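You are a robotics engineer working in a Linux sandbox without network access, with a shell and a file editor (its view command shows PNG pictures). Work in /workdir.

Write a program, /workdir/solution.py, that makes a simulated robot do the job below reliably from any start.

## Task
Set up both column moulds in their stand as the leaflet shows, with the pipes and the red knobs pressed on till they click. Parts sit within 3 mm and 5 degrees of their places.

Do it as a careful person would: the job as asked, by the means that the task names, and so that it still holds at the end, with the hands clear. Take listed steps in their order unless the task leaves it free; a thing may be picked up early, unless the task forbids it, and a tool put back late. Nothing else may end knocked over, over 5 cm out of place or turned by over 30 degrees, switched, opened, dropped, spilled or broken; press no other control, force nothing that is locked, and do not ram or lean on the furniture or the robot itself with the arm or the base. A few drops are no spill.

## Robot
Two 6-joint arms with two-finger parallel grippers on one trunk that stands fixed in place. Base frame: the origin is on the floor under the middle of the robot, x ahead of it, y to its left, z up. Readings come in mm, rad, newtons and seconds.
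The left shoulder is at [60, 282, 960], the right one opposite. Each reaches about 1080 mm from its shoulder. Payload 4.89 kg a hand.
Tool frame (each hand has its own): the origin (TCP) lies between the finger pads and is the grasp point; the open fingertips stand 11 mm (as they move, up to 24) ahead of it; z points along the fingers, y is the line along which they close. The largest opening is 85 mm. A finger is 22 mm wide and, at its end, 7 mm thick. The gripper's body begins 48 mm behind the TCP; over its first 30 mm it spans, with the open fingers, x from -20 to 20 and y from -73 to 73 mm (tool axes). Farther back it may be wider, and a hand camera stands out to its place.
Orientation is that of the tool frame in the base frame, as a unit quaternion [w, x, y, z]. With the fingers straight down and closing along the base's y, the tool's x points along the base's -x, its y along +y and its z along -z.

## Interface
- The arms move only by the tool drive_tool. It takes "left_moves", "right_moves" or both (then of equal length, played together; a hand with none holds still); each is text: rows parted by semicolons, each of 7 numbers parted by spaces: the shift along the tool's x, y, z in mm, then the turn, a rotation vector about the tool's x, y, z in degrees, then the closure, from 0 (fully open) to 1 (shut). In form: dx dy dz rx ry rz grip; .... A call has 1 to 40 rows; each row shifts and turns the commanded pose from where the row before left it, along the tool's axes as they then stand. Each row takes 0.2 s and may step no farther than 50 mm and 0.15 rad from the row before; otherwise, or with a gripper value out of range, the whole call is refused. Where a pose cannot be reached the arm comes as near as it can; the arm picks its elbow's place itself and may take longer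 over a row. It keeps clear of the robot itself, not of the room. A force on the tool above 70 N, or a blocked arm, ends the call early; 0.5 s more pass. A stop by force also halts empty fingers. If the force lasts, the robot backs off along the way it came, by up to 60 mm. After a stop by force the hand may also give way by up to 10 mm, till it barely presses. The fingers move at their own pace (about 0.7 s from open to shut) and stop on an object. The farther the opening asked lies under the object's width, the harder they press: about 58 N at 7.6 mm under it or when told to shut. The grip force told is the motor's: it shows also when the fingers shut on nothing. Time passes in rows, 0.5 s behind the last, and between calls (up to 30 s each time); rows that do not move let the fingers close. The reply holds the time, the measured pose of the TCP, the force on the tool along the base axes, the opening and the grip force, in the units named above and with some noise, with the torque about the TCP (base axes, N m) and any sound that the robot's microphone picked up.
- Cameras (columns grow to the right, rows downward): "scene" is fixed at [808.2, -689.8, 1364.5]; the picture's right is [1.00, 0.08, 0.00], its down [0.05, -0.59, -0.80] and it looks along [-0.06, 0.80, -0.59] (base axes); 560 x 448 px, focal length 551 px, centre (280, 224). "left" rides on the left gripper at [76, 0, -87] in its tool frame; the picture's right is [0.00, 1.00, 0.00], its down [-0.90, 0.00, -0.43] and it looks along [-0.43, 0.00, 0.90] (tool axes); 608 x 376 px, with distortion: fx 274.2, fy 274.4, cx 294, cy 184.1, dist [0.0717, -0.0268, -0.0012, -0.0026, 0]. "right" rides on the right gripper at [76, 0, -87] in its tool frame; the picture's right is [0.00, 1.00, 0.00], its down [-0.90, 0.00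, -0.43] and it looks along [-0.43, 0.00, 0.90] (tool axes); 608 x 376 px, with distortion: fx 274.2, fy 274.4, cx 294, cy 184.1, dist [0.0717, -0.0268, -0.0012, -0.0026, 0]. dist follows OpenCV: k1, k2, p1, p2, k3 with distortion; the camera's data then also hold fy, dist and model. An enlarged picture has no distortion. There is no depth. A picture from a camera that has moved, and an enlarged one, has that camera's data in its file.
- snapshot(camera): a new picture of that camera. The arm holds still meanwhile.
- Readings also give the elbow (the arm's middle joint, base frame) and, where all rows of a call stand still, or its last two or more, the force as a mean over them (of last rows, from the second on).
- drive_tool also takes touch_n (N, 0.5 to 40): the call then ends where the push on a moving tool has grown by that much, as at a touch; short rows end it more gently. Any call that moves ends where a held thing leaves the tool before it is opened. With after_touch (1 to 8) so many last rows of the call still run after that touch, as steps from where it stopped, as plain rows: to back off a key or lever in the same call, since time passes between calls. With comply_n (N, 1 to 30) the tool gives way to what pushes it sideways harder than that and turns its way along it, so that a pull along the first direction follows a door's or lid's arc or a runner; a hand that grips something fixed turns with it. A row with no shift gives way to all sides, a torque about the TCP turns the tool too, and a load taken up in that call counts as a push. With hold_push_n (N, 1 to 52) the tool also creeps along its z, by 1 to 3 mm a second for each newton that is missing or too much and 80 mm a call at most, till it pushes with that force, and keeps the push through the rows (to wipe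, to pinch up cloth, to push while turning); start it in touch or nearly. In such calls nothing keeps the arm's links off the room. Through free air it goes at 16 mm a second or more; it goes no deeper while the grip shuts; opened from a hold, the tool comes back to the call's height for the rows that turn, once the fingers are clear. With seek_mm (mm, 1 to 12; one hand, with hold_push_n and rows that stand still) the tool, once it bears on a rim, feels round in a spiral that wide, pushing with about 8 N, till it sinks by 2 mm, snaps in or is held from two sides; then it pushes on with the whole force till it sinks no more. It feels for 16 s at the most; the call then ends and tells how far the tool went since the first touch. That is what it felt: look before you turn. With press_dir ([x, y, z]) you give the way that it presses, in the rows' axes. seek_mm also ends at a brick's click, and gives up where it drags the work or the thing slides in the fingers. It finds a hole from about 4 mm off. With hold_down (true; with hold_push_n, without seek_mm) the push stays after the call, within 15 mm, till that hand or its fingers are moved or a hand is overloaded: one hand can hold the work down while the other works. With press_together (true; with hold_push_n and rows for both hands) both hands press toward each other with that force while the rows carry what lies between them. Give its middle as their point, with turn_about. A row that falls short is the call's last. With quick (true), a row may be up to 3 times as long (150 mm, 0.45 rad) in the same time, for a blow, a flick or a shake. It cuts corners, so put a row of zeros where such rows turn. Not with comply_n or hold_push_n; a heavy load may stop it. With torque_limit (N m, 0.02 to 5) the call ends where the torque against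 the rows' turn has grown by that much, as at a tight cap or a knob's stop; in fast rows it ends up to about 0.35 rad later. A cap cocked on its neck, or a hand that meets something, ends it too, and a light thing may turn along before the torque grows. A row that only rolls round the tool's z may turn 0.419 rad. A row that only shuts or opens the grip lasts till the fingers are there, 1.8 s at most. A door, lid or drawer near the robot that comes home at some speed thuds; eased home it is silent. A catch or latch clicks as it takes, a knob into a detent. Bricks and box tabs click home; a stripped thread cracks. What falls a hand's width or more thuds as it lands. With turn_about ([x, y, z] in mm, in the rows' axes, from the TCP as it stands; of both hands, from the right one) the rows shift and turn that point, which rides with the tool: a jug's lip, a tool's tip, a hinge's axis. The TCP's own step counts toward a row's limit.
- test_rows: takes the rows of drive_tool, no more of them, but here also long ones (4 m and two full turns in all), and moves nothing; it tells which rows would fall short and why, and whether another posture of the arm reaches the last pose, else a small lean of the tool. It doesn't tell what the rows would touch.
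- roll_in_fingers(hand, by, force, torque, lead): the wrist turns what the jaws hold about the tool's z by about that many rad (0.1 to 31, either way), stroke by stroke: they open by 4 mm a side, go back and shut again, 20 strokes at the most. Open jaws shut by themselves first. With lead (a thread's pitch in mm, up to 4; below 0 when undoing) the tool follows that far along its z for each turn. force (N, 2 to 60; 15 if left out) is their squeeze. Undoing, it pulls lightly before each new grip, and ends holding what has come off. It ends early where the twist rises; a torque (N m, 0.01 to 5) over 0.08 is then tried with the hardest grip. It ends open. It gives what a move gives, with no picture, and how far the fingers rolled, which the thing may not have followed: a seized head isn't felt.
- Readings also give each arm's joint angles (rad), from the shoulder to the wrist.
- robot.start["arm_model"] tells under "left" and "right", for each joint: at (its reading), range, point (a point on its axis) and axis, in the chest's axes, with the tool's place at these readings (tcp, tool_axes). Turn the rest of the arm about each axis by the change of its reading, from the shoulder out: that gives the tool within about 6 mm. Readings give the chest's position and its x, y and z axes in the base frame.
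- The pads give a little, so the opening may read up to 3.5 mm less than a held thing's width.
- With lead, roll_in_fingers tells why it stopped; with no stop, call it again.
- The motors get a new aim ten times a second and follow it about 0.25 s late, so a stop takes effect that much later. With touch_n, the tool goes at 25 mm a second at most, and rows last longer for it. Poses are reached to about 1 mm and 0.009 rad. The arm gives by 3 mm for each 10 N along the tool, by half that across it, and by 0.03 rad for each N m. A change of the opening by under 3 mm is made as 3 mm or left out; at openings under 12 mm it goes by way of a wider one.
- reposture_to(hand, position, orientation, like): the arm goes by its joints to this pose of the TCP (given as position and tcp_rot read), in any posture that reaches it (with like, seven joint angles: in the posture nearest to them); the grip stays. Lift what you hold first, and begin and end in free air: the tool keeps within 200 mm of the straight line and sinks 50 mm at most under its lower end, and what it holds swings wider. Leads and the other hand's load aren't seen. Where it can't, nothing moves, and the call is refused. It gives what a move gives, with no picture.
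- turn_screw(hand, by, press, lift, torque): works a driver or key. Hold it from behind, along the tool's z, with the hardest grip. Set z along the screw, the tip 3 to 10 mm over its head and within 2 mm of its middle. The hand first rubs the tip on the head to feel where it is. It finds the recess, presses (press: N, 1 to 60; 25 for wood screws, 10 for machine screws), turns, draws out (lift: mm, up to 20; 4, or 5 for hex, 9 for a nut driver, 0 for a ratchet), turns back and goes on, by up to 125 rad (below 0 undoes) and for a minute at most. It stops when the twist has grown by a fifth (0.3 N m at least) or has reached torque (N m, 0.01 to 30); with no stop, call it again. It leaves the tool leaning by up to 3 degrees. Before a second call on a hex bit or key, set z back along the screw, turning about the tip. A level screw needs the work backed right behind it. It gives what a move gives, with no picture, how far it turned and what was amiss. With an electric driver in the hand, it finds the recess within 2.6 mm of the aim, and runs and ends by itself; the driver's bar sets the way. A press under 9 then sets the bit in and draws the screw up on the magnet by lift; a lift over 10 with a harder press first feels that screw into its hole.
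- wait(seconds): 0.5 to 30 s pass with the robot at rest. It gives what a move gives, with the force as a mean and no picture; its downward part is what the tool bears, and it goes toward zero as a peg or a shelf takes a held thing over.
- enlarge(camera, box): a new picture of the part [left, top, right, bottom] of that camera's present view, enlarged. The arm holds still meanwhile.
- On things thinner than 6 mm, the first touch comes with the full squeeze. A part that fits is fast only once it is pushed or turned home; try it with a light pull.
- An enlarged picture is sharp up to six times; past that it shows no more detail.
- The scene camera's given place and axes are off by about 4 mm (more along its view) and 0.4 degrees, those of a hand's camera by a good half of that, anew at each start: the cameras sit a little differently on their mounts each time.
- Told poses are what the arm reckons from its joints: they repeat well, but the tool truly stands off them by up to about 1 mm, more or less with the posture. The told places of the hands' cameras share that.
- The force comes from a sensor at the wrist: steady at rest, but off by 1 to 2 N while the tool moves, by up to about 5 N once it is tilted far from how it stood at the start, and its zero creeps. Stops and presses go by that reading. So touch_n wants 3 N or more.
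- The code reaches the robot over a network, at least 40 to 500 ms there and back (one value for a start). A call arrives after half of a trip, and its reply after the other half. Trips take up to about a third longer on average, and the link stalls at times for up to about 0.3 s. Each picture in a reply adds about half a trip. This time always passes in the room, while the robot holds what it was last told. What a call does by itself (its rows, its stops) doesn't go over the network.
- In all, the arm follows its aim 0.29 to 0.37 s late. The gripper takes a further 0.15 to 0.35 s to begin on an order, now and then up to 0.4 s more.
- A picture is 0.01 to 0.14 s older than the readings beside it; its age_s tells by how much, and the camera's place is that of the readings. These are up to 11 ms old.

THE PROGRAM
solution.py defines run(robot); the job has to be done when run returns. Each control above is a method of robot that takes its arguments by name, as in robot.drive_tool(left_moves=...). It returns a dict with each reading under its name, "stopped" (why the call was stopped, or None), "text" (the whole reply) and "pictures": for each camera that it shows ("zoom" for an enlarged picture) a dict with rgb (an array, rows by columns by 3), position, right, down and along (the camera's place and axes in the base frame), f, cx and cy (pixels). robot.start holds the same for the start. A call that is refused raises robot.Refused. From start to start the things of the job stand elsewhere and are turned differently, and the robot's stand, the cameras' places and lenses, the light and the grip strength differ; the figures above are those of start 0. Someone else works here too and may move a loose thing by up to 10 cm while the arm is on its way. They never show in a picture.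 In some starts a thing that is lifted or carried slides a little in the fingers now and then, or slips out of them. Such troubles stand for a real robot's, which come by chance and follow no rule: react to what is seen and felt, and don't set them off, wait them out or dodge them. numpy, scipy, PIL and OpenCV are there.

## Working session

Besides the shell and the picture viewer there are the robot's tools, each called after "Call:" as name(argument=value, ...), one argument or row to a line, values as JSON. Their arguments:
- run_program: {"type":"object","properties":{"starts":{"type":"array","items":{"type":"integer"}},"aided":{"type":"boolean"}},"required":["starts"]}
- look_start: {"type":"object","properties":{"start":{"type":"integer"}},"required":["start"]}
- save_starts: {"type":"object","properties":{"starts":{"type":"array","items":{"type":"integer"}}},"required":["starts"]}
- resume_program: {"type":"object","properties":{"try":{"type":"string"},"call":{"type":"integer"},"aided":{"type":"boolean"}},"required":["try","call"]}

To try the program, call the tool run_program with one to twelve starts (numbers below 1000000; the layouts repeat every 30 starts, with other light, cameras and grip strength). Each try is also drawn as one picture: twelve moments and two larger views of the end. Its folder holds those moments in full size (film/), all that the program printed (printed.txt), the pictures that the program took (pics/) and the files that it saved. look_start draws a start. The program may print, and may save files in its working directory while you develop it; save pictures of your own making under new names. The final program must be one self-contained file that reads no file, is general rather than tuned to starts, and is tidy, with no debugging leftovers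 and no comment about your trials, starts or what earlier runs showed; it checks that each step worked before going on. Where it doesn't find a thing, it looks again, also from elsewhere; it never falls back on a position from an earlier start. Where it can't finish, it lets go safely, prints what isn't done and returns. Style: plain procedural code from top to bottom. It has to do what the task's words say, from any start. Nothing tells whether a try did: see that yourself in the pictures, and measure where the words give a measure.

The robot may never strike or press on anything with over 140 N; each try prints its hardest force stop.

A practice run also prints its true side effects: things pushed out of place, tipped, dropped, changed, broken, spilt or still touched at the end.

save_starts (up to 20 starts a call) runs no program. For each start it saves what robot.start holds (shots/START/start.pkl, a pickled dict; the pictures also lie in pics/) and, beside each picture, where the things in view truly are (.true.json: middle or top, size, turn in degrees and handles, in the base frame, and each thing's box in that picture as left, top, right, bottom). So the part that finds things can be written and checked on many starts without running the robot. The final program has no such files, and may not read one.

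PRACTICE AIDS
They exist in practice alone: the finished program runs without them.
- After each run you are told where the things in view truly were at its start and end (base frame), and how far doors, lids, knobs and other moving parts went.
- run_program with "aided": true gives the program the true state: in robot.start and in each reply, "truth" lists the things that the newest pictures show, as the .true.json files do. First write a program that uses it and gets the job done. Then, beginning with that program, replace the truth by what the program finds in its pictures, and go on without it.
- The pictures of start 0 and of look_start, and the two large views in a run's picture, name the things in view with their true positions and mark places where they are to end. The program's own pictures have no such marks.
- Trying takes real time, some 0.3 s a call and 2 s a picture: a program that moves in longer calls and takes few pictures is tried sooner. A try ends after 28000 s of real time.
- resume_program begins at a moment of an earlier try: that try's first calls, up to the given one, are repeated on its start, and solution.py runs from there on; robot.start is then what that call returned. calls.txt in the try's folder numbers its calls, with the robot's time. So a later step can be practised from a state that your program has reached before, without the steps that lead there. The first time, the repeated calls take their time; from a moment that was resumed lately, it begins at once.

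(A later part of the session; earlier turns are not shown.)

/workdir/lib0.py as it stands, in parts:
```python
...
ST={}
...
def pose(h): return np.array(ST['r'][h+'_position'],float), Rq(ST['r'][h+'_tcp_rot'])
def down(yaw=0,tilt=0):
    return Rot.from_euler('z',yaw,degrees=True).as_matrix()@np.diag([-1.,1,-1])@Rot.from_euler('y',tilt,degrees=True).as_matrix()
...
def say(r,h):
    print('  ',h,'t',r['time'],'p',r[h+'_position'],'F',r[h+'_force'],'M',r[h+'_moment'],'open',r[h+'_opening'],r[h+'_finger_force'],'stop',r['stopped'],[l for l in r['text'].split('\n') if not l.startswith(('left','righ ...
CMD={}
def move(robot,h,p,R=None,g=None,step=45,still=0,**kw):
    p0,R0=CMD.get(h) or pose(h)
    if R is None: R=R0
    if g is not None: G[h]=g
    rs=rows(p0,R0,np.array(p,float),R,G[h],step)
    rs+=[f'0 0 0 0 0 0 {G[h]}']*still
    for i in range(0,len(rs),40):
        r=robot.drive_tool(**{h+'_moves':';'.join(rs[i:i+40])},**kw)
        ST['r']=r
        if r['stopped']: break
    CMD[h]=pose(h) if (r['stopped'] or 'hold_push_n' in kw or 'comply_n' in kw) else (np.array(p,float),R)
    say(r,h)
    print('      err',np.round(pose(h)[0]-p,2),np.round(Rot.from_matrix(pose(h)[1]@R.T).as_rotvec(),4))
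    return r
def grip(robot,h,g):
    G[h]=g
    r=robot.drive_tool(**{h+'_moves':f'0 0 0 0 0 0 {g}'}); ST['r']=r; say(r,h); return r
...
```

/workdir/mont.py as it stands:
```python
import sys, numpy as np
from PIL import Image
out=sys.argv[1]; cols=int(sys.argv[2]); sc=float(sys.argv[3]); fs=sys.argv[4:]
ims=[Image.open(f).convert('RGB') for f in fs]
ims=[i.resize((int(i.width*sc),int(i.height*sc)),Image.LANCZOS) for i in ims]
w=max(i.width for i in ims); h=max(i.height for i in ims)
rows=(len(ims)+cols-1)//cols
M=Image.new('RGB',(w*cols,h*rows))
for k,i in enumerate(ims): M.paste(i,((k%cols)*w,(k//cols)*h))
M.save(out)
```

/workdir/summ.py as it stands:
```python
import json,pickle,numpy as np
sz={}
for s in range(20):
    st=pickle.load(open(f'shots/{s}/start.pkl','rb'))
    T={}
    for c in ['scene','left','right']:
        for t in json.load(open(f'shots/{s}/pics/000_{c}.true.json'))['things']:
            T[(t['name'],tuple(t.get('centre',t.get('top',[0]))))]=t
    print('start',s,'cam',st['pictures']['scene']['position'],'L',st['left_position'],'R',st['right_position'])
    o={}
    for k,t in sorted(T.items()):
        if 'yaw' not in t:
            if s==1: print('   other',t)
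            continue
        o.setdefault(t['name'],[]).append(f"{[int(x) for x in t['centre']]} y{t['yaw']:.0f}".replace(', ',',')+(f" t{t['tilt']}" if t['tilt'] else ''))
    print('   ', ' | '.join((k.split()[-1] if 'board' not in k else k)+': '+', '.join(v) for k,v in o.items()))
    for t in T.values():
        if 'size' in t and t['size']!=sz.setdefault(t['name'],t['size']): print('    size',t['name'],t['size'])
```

Call:
run_program(
  starts=[19],
)

```text
start 19: the program ran to its end; ended at 50 s after 33 calls; force stops 0; side effects: none; picture: runs/004_start19/film.png
truly, at the start (base frame, mm): column stand middle [426.0, 16.0, 750.0], turned 13.0 degrees; end cup middle [342.0, 316.0, 761.0], turned -83.0 degrees; pull rod middle [507.0, -149.0, 826.0], turned 152.0 degrees; guide lid middle [375.0, -136.0, 756.0], turned 59.0 degrees; end cup middle [319.0, 176.0, 761.0], turned -41.0 degrees; pull rod middle [474.0, -294.0, 826.0], turned -90.0 degrees; guide lid middle [371.0, -348.0, 756.0], turned 14.0 degrees; column pipe middle [471.0, 350.0, 774.0], turned -55.0 degrees; column pipe middle [458.0, 225.0, 804.0], turned 97.0 degrees; pull knob middle [301.0, -294.0, 760.0], turned 90.0 degrees; column mould leaflet middle [694.0, 18.0, 873.0], turned -94.0 degrees; face cloth middle [561.0, -557.0, 760.0], its own corners [[581.0, -483.0, 745.0], [505.0, -546.0, 743.0], [539.0, -700.0, 743.0], [658.0, -496.0, 745.0]], 35% lying open; pipe board middle [400.0, 270.0, 744.0], turned -83.0 degrees; rod board middle [389.0, -242.0, 744.0], turned -90.0 degrees
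truly, at the end (base frame, mm): column stand middle [426.0, 16.0, 750.0], turned 13.0 degrees; end cup middle [342.0, 316.0, 761.0], turned -83.0 degrees; pull rod middle [507.0, -149.0, 826.0], turned 152.0 degrees; guide lid middle [375.0, -136.0, 756.0], turned 59.0 degrees; end cup middle [319.0, 176.0, 761.0], turned -41.0 degrees; pull rod middle [474.0, -294.0, 826.0], turned -90.0 degrees; guide lid middle [371.0, -348.0, 756.0], turned 14.0 degrees; column pipe middle [471.0, 350.0, 774.0], turned -55.0 degrees; pull knob middle [238.0, -287.0, 752.0], turned 122.0 degrees; column pipe middle [458.0, 225.0, 804.0], turned 97.0 degrees; pull knob middle [301.0, -294.0, 760.0], turned 90.0 degrees; pipe board middle [400.0, 270.0, 744.0], turned -83.0 degrees; rod board middle [389.0, -242.0, 744.0], turned -90.0 degrees; face cloth middle [561.0, -557.0, 760.0], its own corners [[581.0, -483.0, 745.0], [505.0, -546.0, 743.0], [539.0, -700.0, 743.0], [658.0, -496.0, 745.0]], 35% lying open
0.0016  0.0015]
1.5
   left t 20.9 p [411.9, 256.0, 1101.1] F [-1.5, -0.3, 0.5] M [0.01, -0.26, -0.04] open 85.2 0.1 stop None []
      err [-0.08 -0.22  0.  ] [ 0.0024 -0.0016  0.0015]
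1.5
   left t 22.4 p [410.9, 255.7, 1101.1] F [-1.8, -0.6, 0.6] M [0.04, -0.3, -0.06] open 85.2 0.2 stop None []
      err [ 0.37 -0.22  0.23] [ 0.0024 -0.0016  0.0015]
1.1
   left t 23.9 p [410.9, 255.7, 1101.1] F [-1.9, -0.5, 0.6] M [0.04, -0.31, -0.06] open 85.2 0.0 stop None []
      err [-0.5  -0.56 -0.34] [ 0.0024 -0.0016  0.0015]
1.1
   left t 25.4 p [410.8, 255.7, 1102.2] F [-1.8, -0.5, 0.4] M [0.03, -0.29, -0.05] open 85.2 0.0 stop None []
      err [ 0.1  -0.43 -0.08] [ 0.0024 -0.0016  0.0015]
0.5
   left t 26.9 p [410.9, 255.7, 1102.2] F [-1.9, -0.6, 0.4] M [0.04, -0.3, -0.05] open 85.2 0.0 stop None []
      err [-0.11 -0.17 -0.39] [ 0.0024 -0.0016  0.0015]
(0, 0, -10)
   left t 31.6 p [411.6, 256.0, 1093.0] F [-1.9, -0.5, 0.4] M [0.02, -0.3, -0.04] open 85.2 0.1 stop None []
      err [0.59 0.13 0.41] [ 0.0024 -0.0016  0.0015]
(0, 0, -10)
   left t 36.2 p [413.0, 255.5, 1082.7] F [-1.6, -0.2, 0.7] M [-0.01, -0.29, -0.04] open 85.2 0.0 stop None []
      err [ 1.99 -0.37  0.11] [ 0.0024 -0.0016  0.0015]
(0, 0, -3)
   left t 38.5 p [413.3, 255.3, 1079.7] F [-1.3, -0.3, 1.0] M [-0.01, -0.27, -0.03] open 85.2 0.0 stop None []
      err [ 2.29 -0.57  0.11] [ 0.0024 -0.0016  0.0015]
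(0, 0, -3)
   left t 40.8 p [413.2, 255.4, 1077.8] F [-1.9, -0.4, 0.9] M [0.01, -0.34, -0.03] open 85.2 0.1 stop None []
      err [ 2.19 -0.47  1.21] [ 0.0024 -0.0016  0.0015]
   right t 42.9 p [301.5, -294.7, 830.8] F [-0.8, 0.4, 0.0] M [-0.03, -0.11, 0.0] open 85.2 0.1 stop None []
      err [ 0.5 -0.7  0.8] [0.004 0.004 0.   ]
   zoom [255, 146, 334, 224] 4.85 times; it has an f, cx and cy of its own {'f': 1330.9, 'cx': 301.2, 'cy': 184.2}
   zoom [171, 213, 276, 318] 3.65 times; it has an f, cx and cy of its own {'f': 1001.0, 'cx': 556.8, 'cy': -104.3}
   right t 46.2 p [267.3, -288.1, 829.9] F [-0.6, 0.5, 0.5] M [-0.05, -0.1, 0.0] open 85.2 0.0 stop None []
      err [ 7.3 -1.1 -0.1] [0.    0.004 0.   ]
   zoom [255, 97, 336, 178] 4.70 times; it has an f, cx and cy of its own {'f': 1289.7, 'cx': 296.5, 'cy': 406.1}
   left t 49.2 p [343.9, 315.8, 851.4] F [-0.1, 0.5, -0.1] M [-0.08, -0.02, 0.0] open 85.2 0.2 stop None []
      err [ 1.9 -0.2  1.4] [-0.006  0.002  0.004]
   zoom [237, 112, 351, 227] 3.30 times; it has an f, cx and cy of its own {'f': 905.0, 'cx': 303.7, 'cy': 236.3}
```

```bash
cd /workdir; head -32 runs/004_start19/printed.txt | cut -c1-100 | grep -v '^   left'; P=runs/004_start19/pics; ls $P/*.png | tr '\n' ' '; python3 mont.py tmp/a.png 2 1.1 $(ls $P/*_left.png | sed -n 2p) $(ls $P/*_right.png | sed -n 2p) $P/*zoom.png
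```

```text
      err [ 0.  -0.3  0.1] [ 0.0009 -0.0056  0.0039]
   right t 4.8 p [380.4, -230.1, 1050.2] F [-0.2, 0.2, 0.8] M [0.0, -0.11, 0.0] open 85.2 0.2 stop N
      err [ 0.4 -0.1  0.2] [-0.0024  0.0007 -0.0015]
50
      err [-0.14  0.62  0.61] [ 0.0024 -0.0016  0.0015]
20
      err [-0.55  0.48  0.27] [ 0.0024 -0.0016  0.0015]
10
      err [-0.06  0.2  -0.43] [ 0.0024 -0.0016  0.0015]
5
      err [0.22 0.3  0.52] [ 0.0024 -0.0016  0.0015]
5
      err [-0.18  0.32  0.18] [ 0.0024 -0.0016  0.0015]
3
      err [-0.31 -0.29  0.26] [ 0.0024 -0.0016  0.0015]
3
      err [-0.5   0.14  0.5 ] [ 0.0024 -0.0016  0.0015]
2
      err [-0.26  0.19  0.25] [ 0.0024 -0.0016  0.0015]
2
      err [ 0.3  -0.07  0.42] [ 0.0024 -0.0016  0.0015]
1.5
runs/004_start19/pics/000_left.png runs/004_start19/pics/000_right.png runs/004_start19/pics/000_scene.png runs/004_start19/pics/003_left.png runs/004_start19/pics/005_right.png runs/004_start19/pics/030_right.png runs/004_start19/pics/031_zoom.png runs/004_start19/pics/033_right.png runs/004_start19/pics/034_zoom.png runs/004_start19/pics/036_right.png runs/004_start19/pics/037_zoom.png runs/004_start19/pics/040_left.png runs/004_start19/pics/041_zoom.png 
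```

View /workdir/tmp/a.png

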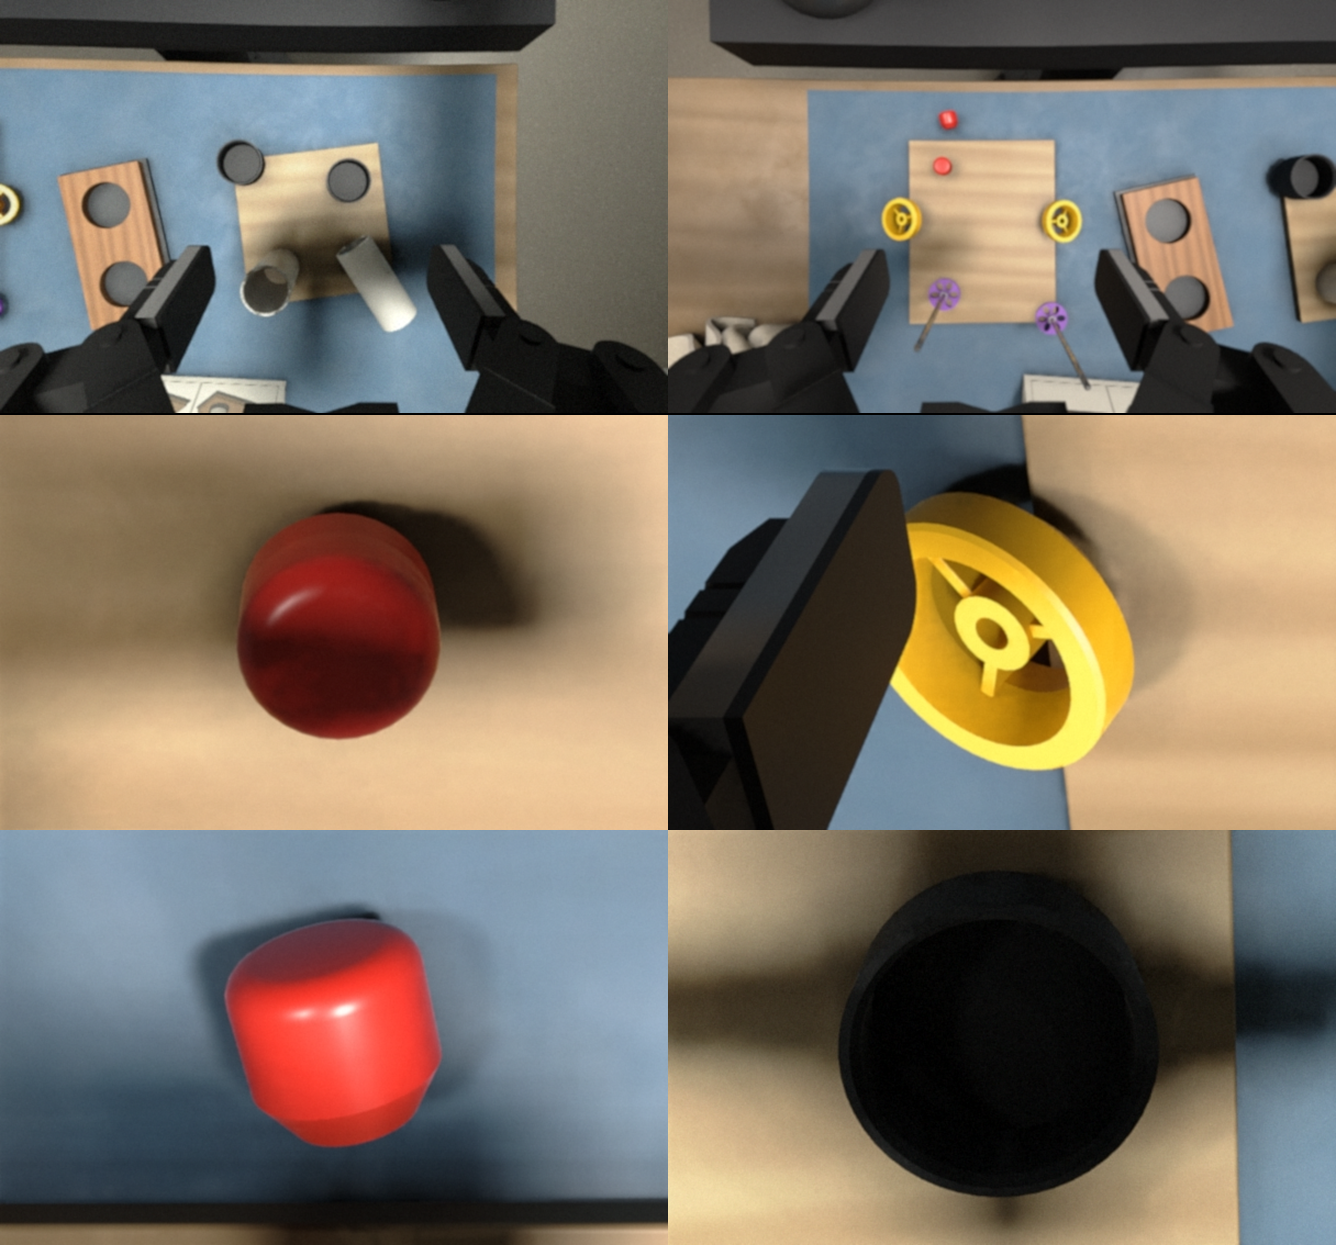

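```bash
cd /workdir; cat > exp.py <<'EOF'
def go(robot,h,p,**kw):
    import io,contextlib
    with contextlib.redirect_stdout(io.StringIO()):
        r=move(robot,h,p,**kw)
    return np.round(pose(h)[0]-p,1)
def run(robot):
    ST['r']=robot.start
    h='left'
    P=np.array([450,100,950.])
    r=move(robot,h,P,down(0,0),still=2)
    rng=np.random.default_rng(0)
    print('return to the same point')
    for d in [30,30,30,30,30,30,5,5,5,5,5,5]:
        v=rng.normal(size=3); v*=d/np.linalg.norm(v)
        print(np.round(v,1),go(robot,h,P+v,still=1),go(robot,h,P,still=1),ST['r'][h+'_joint angles'])
    print('small rows')
    for st in [0.6,0.6,2,2,0.6,0.6]:
        print(st,[list(go(robot,h,CMD[h][0]+[0,0,-6],still=1,step=st)) for i in range(3)])
    print('still')
    print([list(go(robot,h,CMD[h][0],still=1)) for i in range(3)])
    print('single .4')
    for i in range(12): print(go(robot,h,CMD[h][0]+[0,0.4,0],still=1),pose(h)[0])
    print('touch rows')
    for i in range(4): print(go(robot,h,CMD[h][0]+[0,0,-10],still=1,step=5,touch_n=5),ST['r']['time'])
    print(go(robot,h,P,still=1))
EOF
cat lib0.py exp.py > solution.py
```

```text
(no output)
```

Call:
run_program(
  starts=[5],
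)

```text
start 5: the program ran to its end; ended at 96 s after 63 calls; force stops 0; side effects: none; picture: runs/005_start5/film.png
truly, at the start (base frame, mm): column stand middle [453.0, -20.0, 750.0], turned 172.0 degrees; end cup middle [330.0, 322.0, 761.0], turned -92.0 degrees; pull rod middle [472.0, -183.0, 826.0], turned -101.0 degrees; guide lid middle [400.0, -232.0, 758.0], turned 84.0 degrees; end cup middle [308.0, 234.0, 761.0], turned 0.0 degrees; pull rod middle [459.0, -326.0, 826.0], turned -107.0 degrees; guide lid middle [369.0, -324.0, 758.0], turned 148.0 degrees; column pipe middle [411.0, 297.0, 774.0], turned -54.0 degrees; pull knob middle [321.0, -201.0, 760.0], turned -158.0 degrees; column pipe middle [416.0, 209.0, 774.0], turned 134.0 degrees; pull knob middle [293.0, -276.0, 760.0], turned 73.0 degrees; column mould leaflet middle [723.0, 19.0, 873.0], turned -89.0 degrees; face cloth middle [561.0, -557.0, 760.0], its own corners [[581.0, -483.0, 745.0], [505.0, -546.0, 743.0], [539.0, -700.0, 743.0], [658.0, -496.0, 745.0]], 35% lying open; rod board middle [392.0, -252.0, 744.0], turned -107.0 degrees; pipe board middle [380.0, 268.0, 744.0], turned -92.0 degrees
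truly, at the end (base frame, mm): column stand middle [453.0, -20.0, 750.0], turned 172.0 degrees; end cup middle [330.0, 322.0, 761.0], turned -92.0 degrees; pull rod middle [472.0, -183.0, 826.0], turned -101.0 degrees; guide lid middle [400.0, -232.0, 758.0], turned 84.0 degrees; end cup middle [308.0, 234.0, 761.0], turned 0.0 degrees; pull rod middle [459.0, -326.0, 826.0], turned -107.0 degrees; guide lid middle [369.0, -324.0, 758.0], turned 148.0 degrees; column pipe middle [411.0, 297.0, 774.0], turned -54.0 degrees; pull knob middle [321.0, -201.0, 760.0], turned -158.0 degrees; column pipe middle [416.0, 209.0, 774.0], turned 134.0 degrees; pull knob middle [293.0, -276.0, 760.0], turned 73.0 degrees; pipe board middle [380.0, 268.0, 744.0], turned -92.0 degrees; face cloth middle [561.0, -557.0, 760.0], its own corners [[581.0, -483.0, 745.0], [505.0, -546.0, 743.0], [539.0, -700.0, 743.0], [658.0, -496.0, 745.0]], 35% lying open; column mould leaflet middle [723.0, 19.0, 873.0], turned -89.0 degrees; rod board middle [392.0, -252.0, 744.0], turned -107.0 degrees
0.417, 0.105, 0.0, 1.974, 2.075, 1.569, 0.419]
[-22.7 -16.9  -9.8] [-0.1  0.   0.1] [ 0.2 -0.2  0.1] [0.417, 0.105, 0.0, 1.974, 2.075, 1.569, 0.419]
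[ 1.8  4.6 -0.6] [-0.2 -0.5 -0.5] [-0.3 -0.1 -0.1] [0.419, 0.105, 0.0, 1.974, 2.077, 1.569, 0.419]
[ 4.4 -2.1  1.1] [-0.1 -0.7  0.2] [ 0.2 -0.2  0. ] [0.417, 0.105, 0.0, 1.974, 2.077, 1.569, 0.419]
[ 3.8  0.4 -3.2] [ 0.1 -0.8  0.4] [-0.1 -0.3  0.1] [0.419, 0.105, 0.0, 1.974, 2.077, 1.569, 0.419]
[-4.4 -2.2  1. ] [ 0.3 -0.  -0.1] [ 0.  -0.4  0. ] [0.419, 0.105, 0.0, 1.974, 2.077, 1.569, 0.419]
[-4.8 -1.  -0.8] [ 0.  -0.2 -0.1] [-0.2 -0.7  0.1] [0.419, 0.105, 0.0, 1.974, 2.077, 1.569, 0.421]
[4.  1.6 2.6] [ 0.1 -0.4 -0.6] [ 0.5 -0.6 -0.4] [0.419, 0.106, 0.0, 1.974, 2.077, 1.569, 0.419]
small rows
0.6 [[np.float64(0.3), np.float64(-0.8), np.float64(0.0)], [np.float64(0.0), np.float64(-0.9), np.float64(0.0)], [np.float64(0.0), np.float64(-0.7), np.float64(0.0)]]
0.6 [[np.float64(-0.1), np.float64(-0.8), np.float64(-0.1)], [np.float64(-0.2), np.float64(-0.4), np.float64(-0.1)], [np.float64(-0.1), np.float64(-0.5), np.float64(-0.2)]]
2 [[np.float64(-0.1), np.float64(-0.5), np.float64(-0.3)], [np.float64(0.0), np.float64(-0.5), np.float64(-0.3)], [np.float64(0.0), np.float64(-0.7), np.float64(-0.5)]]
2 [[np.float64(-0.1), np.float64(-0.5), np.float64(0.3)], [np.float64(-0.3), np.float64(-0.5), np.float64(0.0)], [np.float64(0.0), np.float64(-0.7), np.float64(-0.3)]]
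0.6 [[np.float64(-0.4), np.float64(-0.6), np.float64(0.2)], [np.float64(0.0), np.float64(0.2), np.float64(0.1)], [np.float64(-0.2), np.float64(0.0), np.float64(0.4)]]
0.6 [[np.float64(-0.4), np.float64(0.0), np.float64(-0.3)], [np.float64(0.0), np.float64(0.1), np.float64(-0.1)], [np.float64(0.0), np.float64(-0.2), np.float64(-0.1)]]
still
[[np.float64(0.0), np.float64(-0.2), np.float64(0.0)], [np.float64(0.0), np.float64(-0.2), np.float64(0.0)], [np.float64(0.0), np.float64(-0.2), np.float64(0.0)]]
single .4
[ 0.  -0.7  0. ] [450.   99.7 842. ]
[ 0. -1.  0.] [450.   99.8 842. ]
[ 0.  -0.2 -0.2] [450.  101.  841.8]
[ 0.  -0.7 -0.2] [450.  100.9 841.8]
[ 0.3 -0.2  0. ] [450.3 101.8 842. ]
[ 0.3 -0.6 -0.1] [450.3 101.8 841.9]
[ 0.3 -1.  -0.1] [450.3 101.8 841.9]
[ 0.1 -0.4  0. ] [450.1 102.8 842. ]
[ 0.1 -0.8 -0.1] [450.1 102.8 841.9]
[ 0.2 -0.3  0.1] [450.2 103.7 842.1]
[ 0.2 -0.7  0. ] [450.2 103.7 842. ]
[ 0.2 -1.1  0.1] [450.2 103.7 842.1]
touch rows
[ 0.  -0.3 -0.3] 90.7
[-0.2 -0.4 -0.2] 92.0
[-0.1 -0.4 -0.1] 93.3
[ 0.  -0.6  0.3] 94.6
[-0.4 -0.3  0.1]
```

```bash
cd /workdir; sed 's/np.float64//g' runs/005_start5/printed.txt | head -24 | cut -c1-130
```

```text
   left t 1.9 p [449.7, 99.8, 949.9] F [0.1, -0.2, -0.1] M [0.03, 0.02, -0.01] open 85.3 0.1 stop None []
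      err [-0.3 -0.2 -0.1] [0.    0.002 0.002]
return to the same point
[ 5.7 -6.  28.9] [ 0.   0.1 -0.2] [-0.4 -0.5  0.1] [0.419, 0.103, 0.0, 1.974, 2.075, 1.569, 0.419]
[  4.8 -24.5  16.6] [ 0.2 -0.6 -0.4] [ 0.1 -0.4 -0.2] [0.419, 0.105, 0.0, 1.974, 2.077, 1.569, 0.419]
[ 22.2  16.2 -12. ] [-0.1  0.  -0.4] [ 0.1 -0.4 -0.1] [0.419, 0.105, 0.0, 1.974, 2.077, 1.571, 0.421]
[-26.9 -13.2   0.9] [ 0.4  0.  -0.4] [ 0.2 -0.1 -0.3] [0.417, 0.105, 0.0, 1.974, 2.075, 1.569, 0.419]
[-26.4  -2.5 -14.1] [-0.1  0.2  0.3] [ 0.  -0.1  0.2] [0.417, 0.105, 0.0, 1.974, 2.075, 1.569, 0.419]
[-22.7 -16.9  -9.8] [-0.1  0.   0.1] [ 0.2 -0.2  0.1] [0.417, 0.105, 0.0, 1.974, 2.075, 1.569, 0.419]
[ 1.8  4.6 -0.6] [-0.2 -0.5 -0.5] [-0.3 -0.1 -0.1] [0.419, 0.105, 0.0, 1.974, 2.077, 1.569, 0.419]
[ 4.4 -2.1  1.1] [-0.1 -0.7  0.2] [ 0.2 -0.2  0. ] [0.417, 0.105, 0.0, 1.974, 2.077, 1.569, 0.419]
[ 3.8  0.4 -3.2] [ 0.1 -0.8  0.4] [-0.1 -0.3  0.1] [0.419, 0.105, 0.0, 1.974, 2.077, 1.569, 0.419]
[-4.4 -2.2  1. ] [ 0.3 -0.  -0.1] [ 0.  -0.4  0. ] [0.419, 0.105, 0.0, 1.974, 2.077, 1.569, 0.419]
[-4.8 -1.  -0.8] [ 0.  -0.2 -0.1] [-0.2 -0.7  0.1] [0.419, 0.105, 0.0, 1.974, 2.077, 1.569, 0.421]
[4.  1.6 2.6] [ 0.1 -0.4 -0.6] [ 0.5 -0.6 -0.4] [0.419, 0.106, 0.0, 1.974, 2.077, 1.569, 0.419]
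small rows
0.6 [[(0.3), (-0.8), (0.0)], [(0.0), (-0.9), (0.0)], [(0.0), (-0.7), (0.0)]]
0.6 [[(-0.1), (-0.8), (-0.1)], [(-0.2), (-0.4), (-0.1)], [(-0.1), (-0.5), (-0.2)]]
2 [[(-0.1), (-0.5), (-0.3)], [(0.0), (-0.5), (-0.3)], [(0.0), (-0.7), (-0.5)]]
2 [[(-0.1), (-0.5), (0.3)], [(-0.3), (-0.5), (0.0)], [(0.0), (-0.7), (-0.3)]]
0.6 [[(-0.4), (-0.6), (0.2)], [(0.0), (0.2), (0.1)], [(-0.2), (0.0), (0.4)]]
0.6 [[(-0.4), (0.0), (-0.3)], [(0.0), (0.1), (-0.1)], [(0.0), (-0.2), (-0.1)]]
still
[[(0.0), (-0.2), (0.0)], [(0.0), (-0.2), (0.0)], [(0.0), (-0.2), (0.0)]]
```

```bash
cd /workdir; cat > exp.py <<'EOF'
def T(robot,name): return [t for t in robot.start['truth'] if t['name']==name]
def zoom6(robot,cam,P,rad):
    h=cam
    p,R=pose(h); C=p+R@[76,0,-87]; d=R.T@(np.array(P)-C)
    z=d@[-0.43,0,0.903]; u=294+274*d[1]/z; v=184+274*(d@[-0.903,0,-0.43])/z; w=274*rad/z
    box=[int(max(0,u-w)),int(max(0,v-w)),int(min(608,u+w)),int(min(376,v+w))]
    return robot.enlarge(camera=cam,box=box)
def run(robot):
    ST['r']=robot.start
    h='right'
    move(robot,'left',[450,-20,900],down(0,25.5))
    robot.snapshot(camera='left')
    zoom6(robot,'left',[453,-20,760],110)
    # does the picture follow the told pose?
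    for i in range(7):
        move(robot,'left',CMD['left'][0]+[0,0.4,0],still=1)
        robot.enlarge(camera='left',box=[244,94,344,154])
    move(robot,'left',[430,60,1130],down(0,25.5))
    for name,z,w,rad in (('guide lid',763,56,36),('pull knob',765,24,22),('pull rod',880,6,60)):
        t=T(robot,name)[0]; c=np.array(t['centre'])
        move(robot,h,[c[0],c[1],960],down(0),g=0)
        move(robot,h,[c[0],c[1],z+(7 if name!='pull rod' else 0)],still=1)
        grip(robot,h,1-(w-8)/85 if w>8 else 1)
        p0=CMD[h][0].copy()
        move(robot,h,[c[0],c[1],1000])
        zoom6(robot,h,[c[0],c[1],990],rad)
        off=12 if name!='pull rod' else 90
        for tilt in (-90,-130):
            R=down(90,-tilt) if 0 else down(90,0)@Rot.from_euler('y',-tilt,degrees=True).as_matrix()
            if R[1,2]<0: R=down(90,0)@Rot.from_euler('y',tilt,degrees=True).as_matrix()
            move(robot,h,np.array([400,60,1020])-R[:,2]*off,R,still=1)
            zoom6(robot,'left',[400,60,1020],rad)
        move(robot,h,[c[0],c[1],1000],down(0))
        move(robot,h,p0+[0,0,1],step=20,still=1)
        grip(robot,h,0)
        move(robot,h,[c[0],c[1],960])
EOF
cat lib0.py exp.py > solution.py
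```

```text
(no output)
```

Call:
run_program(
  starts=[5],
  aided=true,
)

```text
start 5: the program ran to its end; ended at 83 s after 57 calls; force stops 0; side effects: none; picture: runs/006_start5/film.png
truly, at the start (base frame, mm): column stand middle [453.0, -20.0, 750.0], turned 172.0 degrees; end cup middle [330.0, 322.0, 761.0], turned -92.0 degrees; pull rod middle [472.0, -183.0, 826.0], turned -101.0 degrees; guide lid middle [400.0, -232.0, 758.0], turned 84.0 degrees; end cup middle [308.0, 234.0, 761.0], turned 0.0 degrees; pull rod middle [459.0, -326.0, 826.0], turned -107.0 degrees; guide lid middle [369.0, -324.0, 758.0], turned 148.0 degrees; column pipe middle [411.0, 297.0, 774.0], turned -54.0 degrees; pull knob middle [321.0, -201.0, 760.0], turned -158.0 degrees; column pipe middle [416.0, 209.0, 774.0], turned 134.0 degrees; pull knob middle [293.0, -276.0, 760.0], turned 73.0 degrees; column mould leaflet middle [723.0, 19.0, 873.0], turned -89.0 degrees; face cloth middle [561.0, -557.0, 760.0], its own corners [[581.0, -483.0, 745.0], [505.0, -546.0, 743.0], [539.0, -700.0, 743.0], [658.0, -496.0, 745.0]], 35% lying open; rod board middle [392.0, -252.0, 744.0], turned -107.0 degrees; pipe board middle [380.0, 268.0, 744.0], turned -92.0 degrees
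truly, at the end (base frame, mm): column stand middle [453.0, -20.0, 750.0], turned 172.0 degrees; end cup middle [330.0, 322.0, 761.0], turned -92.0 degrees; pull rod middle [472.0, -183.0, 826.0], turned -102.0 degrees; guide lid middle [475.0, -428.0, 749.0], turned -34.0 degrees; end cup middle [308.0, 234.0, 761.0], turned 0.0 degrees; pull rod middle [563.0, -309.0, 757.0], turned -76.0 degrees; guide lid middle [373.0, -328.0, 758.0], turned 154.0 degrees; column pipe middle [411.0, 297.0, 774.0], turned -54.0 degrees; pull knob middle [321.0, -201.0, 760.0], turned -158.0 degrees; column pipe middle [416.0, 209.0, 774.0], turned 134.0 degrees; pull knob middle [293.0, -276.0, 760.0], turned 73.0 degrees; rod board middle [392.0, -252.0, 744.0], turned -107.0 degrees; column mould leaflet middle [723.0, 19.0, 873.0], turned -89.0 degrees; pipe board middle [380.0, 268.0, 744.0], turned -92.0 degrees
002 ]
   right t 47.8 p [400.6, 50.6, 1027.0] F [1.2, 3.8, 0.1] M [-0.29, 0.07, 0.15] open 16.4 0.1 stop None []
      err [0.6 2.6 7. ] [-0.5872  0.001  -0.001 ]
   right t 49.9 p [400.1, 49.1, 1019.1] F [2.5, 4.3, -1.3] M [0.29, -0.07, 0.37] open 16.4 0.0 stop None []
      err [ 0.1  -1.71  6.81] [-0.5911 -0.0023 -0.0084]
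   right t 54.5 p [320.6, -167.4, 1149.3] F [0.6, -3.2, -1.4] M [0.27, 0.1, -0.04] open 16.4 0.1 stop None []
      err [ -0.4  33.6 149.3] [-0.5841 -0.002  -0.002 ]
   right t 57.9 p [320.4, -292.4, 960.0] F [0.8, -3.7, -0.7] M [0.39, 0.12, -0.05] open 16.4 0.1 stop None []
      err [ -0.6 -91.4 187. ] [-0.5841  0.     -0.0041]
   right t 59.8 p [320.4, -292.4, 960.0] F [0.6, -3.3, -1.0] M [0.33, 0.1, -0.03] open 85.3 0.0 stop None []
   right t 61.5 p [320.2, -189.4, 1115.3] F [0.1, -3.7, -1.1] M [0.36, 0.03, 0.0] open 85.3 0.0 stop None []
      err [ -0.8  11.6 155.3] [-0.5841 -0.0041 -0.002 ]
   right t 63.0 p [472.2, -174.2, 1105.5] F [0.0, -3.2, -1.1] M [0.3, 0.02, 0.02] open 85.3 0.1 stop None []
      err [  0.2   8.8 145.5] [-0.5841  0.     -0.0041]
   right t 64.3 p [471.9, -218.6, 1038.8] F [0.2, -3.5, -0.7] M [0.35, 0.05, 0.0] open 85.3 0.1 stop None []
      err [-1.000e-01 -3.560e+01  1.588e+02] [-0.5841  0.     -0.0041]
   right t 66.5 p [471.9, -218.5, 1038.9] F [0.0, -3.6, -0.7] M [0.36, 0.04, 0.01] open 0.0 29.6 stop None []
   right t 67.8 p [471.8, -151.8, 1139.3] F [0.4, -3.7, -1.0] M [0.34, 0.07, -0.03] open 0.0 29.8 stop None []
      err [ -0.2  31.2 139.3] [-0.5821 -0.002  -0.002 ]
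   right t 71.8 p [400.1, -13.3, 1071.0] F [1.0, 3.8, 0.0] M [-0.27, 0.06, 0.13] open 0.0 30.2 stop None []
      err [ 0.1 16.7 51. ] [-0.5853  0.001  -0.003 ]
   right t 73.7 p [400.3, -24.4, 1023.5] F [2.1, 4.4, -1.1] M [0.16, -0.02, 0.32] open 0.0 29.8 stop None []
      err [  0.3  -15.46  61.35] [-0.7411 -0.0011 -0.0059]
   right t 78.2 p [464.8, -118.3, 1154.1] F [-0.7, -3.0, -1.2] M [0.28, -0.12, 0.12] open 0.0 30.2 stop None []
      err [ -7.2  64.7 154.1] [-0.5663 -0.1299  0.136 ]
   right t 80.3 p [483.6, -180.3, 1054.7] F [-0.4, -3.1, -0.5] M [0.34, -0.04, 0.11] open 0.0 30.2 stop None []
      err [ 11.6   2.7 173.7] [-0.5663 -0.1299  0.136 ]
   right t 82.2 p [483.6, -180.2, 1054.7] F [-0.2, -3.3, -0.5] M [0.35, -0.02, 0.12] open 85.3 0.0 stop None []
   right t 83.3 p [471.4, -139.3, 1120.8] F [-0.4, -3.3, -1.1] M [0.32, -0.06, 0.11] open 85.3 0.0 stop None []
      err [ -0.6  43.7 160.8] [-0.5662 -0.1319  0.136 ]
```

```bash
cd /workdir; sed -n 17,42p runs/006_start5/printed.txt | cut -c1-230 | sed 's/ M \[[^]]*\]//'; ls runs/006_start5/pics/*zoom.png | xargs -n1 basename | tr '\n' ' '
python3 - <<'EOF'
import cv2,json,numpy as np,glob
fs=sorted(glob.glob('runs/006_start5/pics/*zoom.png'))[1:8]
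g=[np.float32(cv2.imread(f,0)) for f in fs]
win=cv2.createHanningWindow(g[0].shape[::-1],cv2.CV_32F)
for f,i in zip(fs,g):
    c=json.load(open(f[:-3]+'json'))
    s,_=cv2.phaseCorrelate(g[0].copy(),i.copy(),win)
    if f==fs[0]: c0=c
    P=np.array(c0['position'])+ (np.array(c0['along'])+np.array(c0['right'])*(304-c0['cx'])/c0['f']+np.array(c0['down'])*(188-c0['cy'])/c0['f'])*255
    d=P-c['position']; u=c['cx']+c['f']*(d@c['right'])/(d@c['along']);v=c['cy']+c['f']*(d@c['down'])/(d@c['along'])
    print(c['position'],np.round(np.array(s)*255/c['f'],2),np.round(np.array([u-304,v-188])*255/c['f'],2))
EOF
```

```text
   left t 12.6 p [430.4, 60.0, 1130.3] F [0.8, -1.1, -0.3] open 85.3 0.0 stop None []
      err [0.4 0.  0.3] [ 0.0024 -0.0016  0.0015]
   right t 14.3 p [399.5, -232.0, 959.9] F [0.2, -0.5, 0.0] open 85.3 0.2 stop None []
      err [-0.5  0.  -0.1] [-0.004 -0.004 -0.002]
   right t 16.2 p [399.0, -232.9, 770.5] F [0.3, -0.2, -0.2] open 85.3 0.0 stop None []
      err [-1.  -0.9  0.5] [ 0.     0.    -0.002]
   right t 18.4 p [399.1, -232.9, 770.6] F [-0.1, -0.2, -0.1] open 55.6 21.9 stop None []
   right t 20.3 p [399.1, -232.4, 1000.7] F [-0.1, -0.1, -0.4] open 54.7 19.3 stop None []
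      err [-0.9 -0.4  0.7] [ 0.     0.    -0.002]
   right t 24.3 p [399.6, 47.4, 1020.0] F [2.2, 3.9, -1.2] open 54.7 19.1 stop None []
      err [-0.4 -0.6  0. ] [ 0.004 -0.002  0.002]
   right t 25.6 p [400.0, 49.8, 1019.5] F [2.5, 3.8, -1.9] open 54.7 19.3 stop None []
      err [ 0.   -1.01  7.21] [-0.5911  0.0039 -0.0018]
   right t 30.3 p [399.9, -192.4, 1167.1] F [0.5, -3.6, -1.5] open 54.0 20.9 stop None []
      err [-1.000e-01  3.960e+01  1.671e+02] [-0.5929  0.002  -0.0041]
   right t 33.6 p [399.6, -319.8, 975.3] F [0.7, -3.7, -0.8] open 54.0 21.0 stop None []
      err [ -0.4 -87.8 204.3] [-0.5904  0.     -0.002 ]
   right t 35.2 p [399.6, -319.9, 975.3] F [0.4, -3.3, -0.4] open 85.3 0.2 stop None ['heard: thud']
   right t 36.9 p [399.4, -215.1, 1132.9] F [0.7, -3.6, -1.4] open 85.3 0.1 stop None []
      err [ -0.6  16.9 172.9] [-0.5904 -0.002  -0.002 ]
   right t 38.0 p [320.7, -189.4, 1115.2] F [0.9, -3.5, -0.8] open 85.3 0.0 stop None []
      err [ -0.3  11.6 155.2] [-0.5929 -0.002  -0.002 ]
   right t 39.9 p [320.8, -293.4, 959.7] F [0.1, -3.1, -0.7] open 85.3 0.1 stop None []
      err [ -0.2 -92.4 187.7] [-0.5904  0.002  -0.0041]
   right t 41.9 p [320.8, -293.3, 959.7] F [-0.1, -3.1, -0.6] open 16.4 0.0 stop None []
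   right t 43.8 p [320.7, -167.2, 1149.0] F [0.4, -3.5, -1.4] open 16.4 0.0 stop None []
003_zoom.png 005_zoom.png 007_zoom.png 010_zoom.png 012_zoom.png 014_zoom.png 016_zoom.png 018_zoom.png 026_zoom.png 029_zoom.png 031_zoom.png 043_zoom.png 045_zoom.png 048_zoom.png 059_zoom.png 062_zoom.png 064_zoom.png [419.4, -20.7, 1010.9] [0.08 0.  ] [0. 0.]
[419.5, -19.6, 1011.0] [-0.96 -0.07] [-1.08 -0.05]
[419.5, -19.6, 1011.0] [-0.96 -0.03] [-1.09 -0.05]
[419.6, -18.5, 1011.1] [-1.94 -0.06] [-2.16 -0.18]
[419.6, -18.5, 1011.1] [-1.91 -0.07] [-2.18 -0.16]
[419.6, -18.5, 1011.1] [-1.91 -0.07] [-2.18 -0.16]
[419.5, -17.5, 1011.2] [-2.97 -0.08] [-3.26 -0.14]
```

```bash
cd /workdir; P=runs/006_start5/pics; rm -f tmp/a.png; python3 mont.py tmp/a.png 2 1.2 $P/003_zoom.png $P/026_zoom.png $P/029_zoom.png $P/031_zoom.png; cat $P/029_zoom.json
```

```text
{"position": [399.8, 59.7, 1241.4], "right": [-0.0003, 1.0, 0.0019], "down": [1.0, 0.0003, -0.0004], "along": [-0.0004, 0.0019, -1.0], "f": 1166.3, "cx": 305.7, "cy": 182.5, "age_s": 0.038}
```

View /workdir/tmp/a.png

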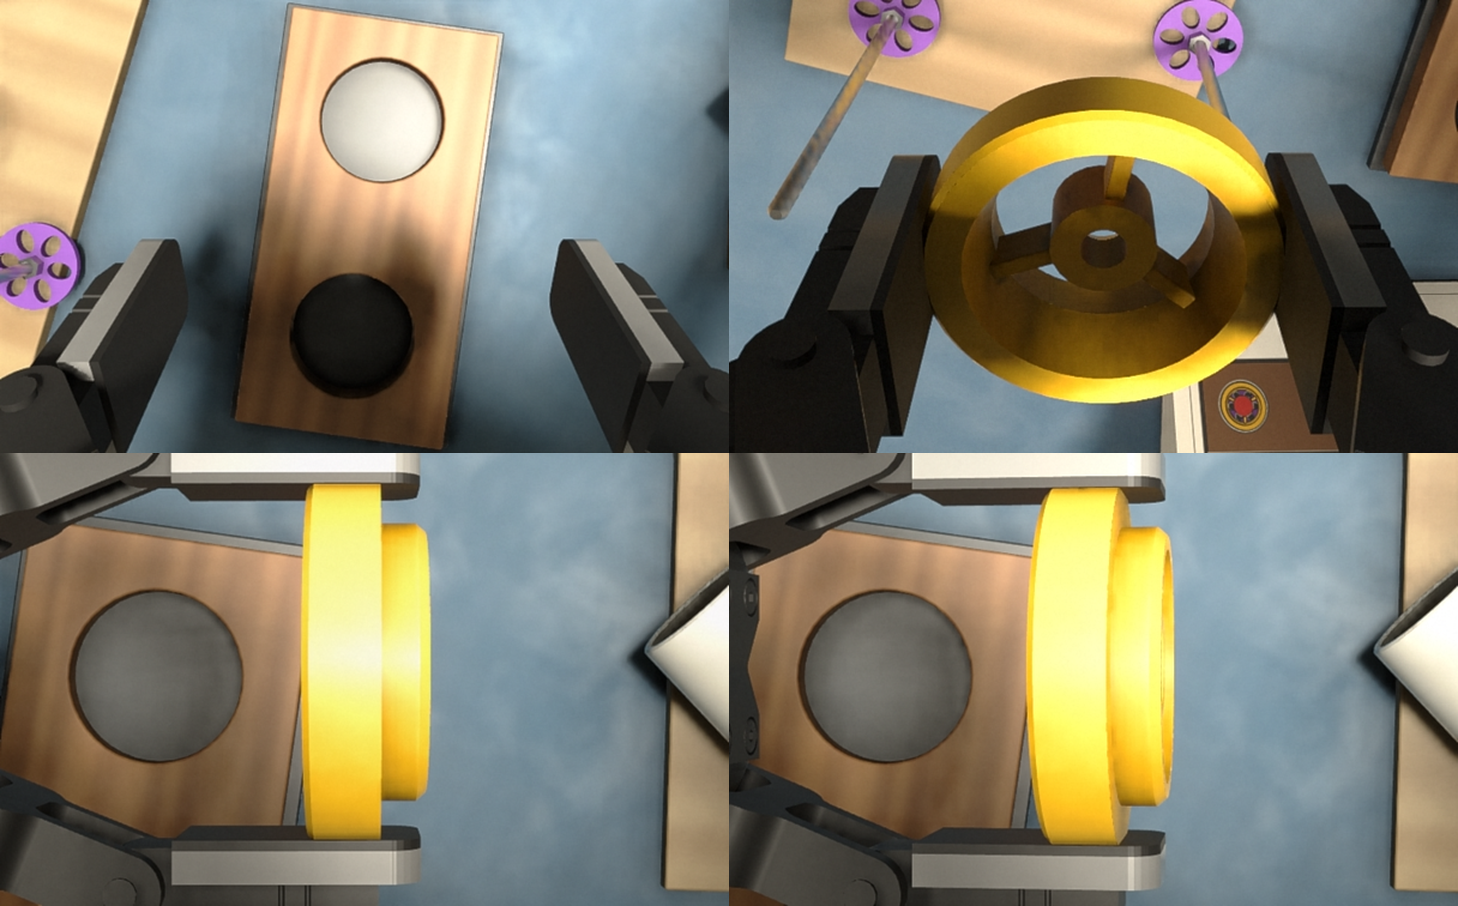

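```bash
cd /workdir
python3 - <<'EOF'
s=open('lib0.py').read()
s=s.replace("    CMD[h]=pose(h) if (r['stopped'] or","    off=np.linalg.norm(pose(h)[0]-p)>3 or Rot.from_matrix(pose(h)[1]@R.T).magnitude()>0.015\n    CMD[h]=pose(h) if (off or r['stopped'] or")
s=s.replace("    print('      err',np.round(pose(h)[0]-p,2),np.round(Rot.from_matrix(pose(h)[1]@R.T).as_rotvec(),4))\n","    if off: print('      err',np.round(pose(h)[0]-p,2),np.round(Rot.from_matrix(pose(h)[1]@R.T).as_rotvec(),4))\n")
s=s.replace("'M',r[h+'_moment'],","")
s+='''
def T(robot,name): return [t for t in robot.start['truth'] if t['name']==name]
def zoom6(robot,cam,P,rad):
    h=cam
    p,R=pose(h); C=p+R@[76,0,-87]; d=R.T@(np.array(P)-C)
    z=d@[-0.43,0,0.903]; u=294+274*d[1]/z; v=184+274*(d@[-0.903,0,-0.43])/z; w=274*rad/z
    box=[int(max(0,u-w)),int(max(0,v-w)),int(min(608,u+w)),int(min(376,v+w))]
    return robot.enlarge(camera=cam,box=box)
'''
open('lib0.py','w').write(s)
EOF
cat > exp.py <<'EOF'
def run(robot):
    ST['r']=robot.start
    h='right'
    move(robot,'left',[430,60,1130],down(0,25.5))
    for name,z,w,rad in (('pull knob',778,24,22),('pull rod',895,6,40),('guide lid',773,56,36)):
        t=T(robot,name)[0]; c=np.array(t['centre'])
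        move(robot,h,[c[0],c[1],960],down(0),g=0)
        move(robot,h,[c[0],c[1],z+4],still=1)
        grip(robot,h,1-(w-8)/85 if w>8 else 1)
        p0=CMD[h][0].copy()
        move(robot,h,[c[0],c[1],1080])
        off=20 if name!='pull rod' else 140
        R=down(90,0)@Rot.from_euler('y',90,degrees=True).as_matrix()
        if R[1,2]<0: R=down(90,0)@Rot.from_euler('y',-90,degrees=True).as_matrix()
        move(robot,h,np.array([400,60,1040])-R[:,2]*off,R,still=1)
        zoom6(robot,'left',[400,60,1040],rad)
        if name=='pull rod':
            zoom6(robot,'left',[400,-70,1040],rad)
        move(robot,h,np.array([400,-110,1040])-R[:,2]*off,R,still=1)
        zoom6(robot,'left',[400,-110,1040],rad)
        move(robot,h,[c[0],c[1],1080],down(0))
        move(robot,h,p0+[0,0,1],step=20,still=1)
        grip(robot,h,0)
        move(robot,h,[c[0],c[1],960])
    move(robot,h,[450,-300,1000])
    h='left'
    for c in ([330,322,765],[411,297,774]):
      for yaw,tilt,d in ((0,25.5,150),(0,-10,100),(90,-10,100)):
        R=down(yaw,tilt)
        move(robot,h,np.array(c)-R@[-0.43,0,0.903]*(d+110)-R@[76,0,-87],R,still=1)
        zoom6(robot,h,c,40 if c[0]==330 else 70)
EOF
cat lib0.py exp.py > solution.py
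```

```text
(no output)
```

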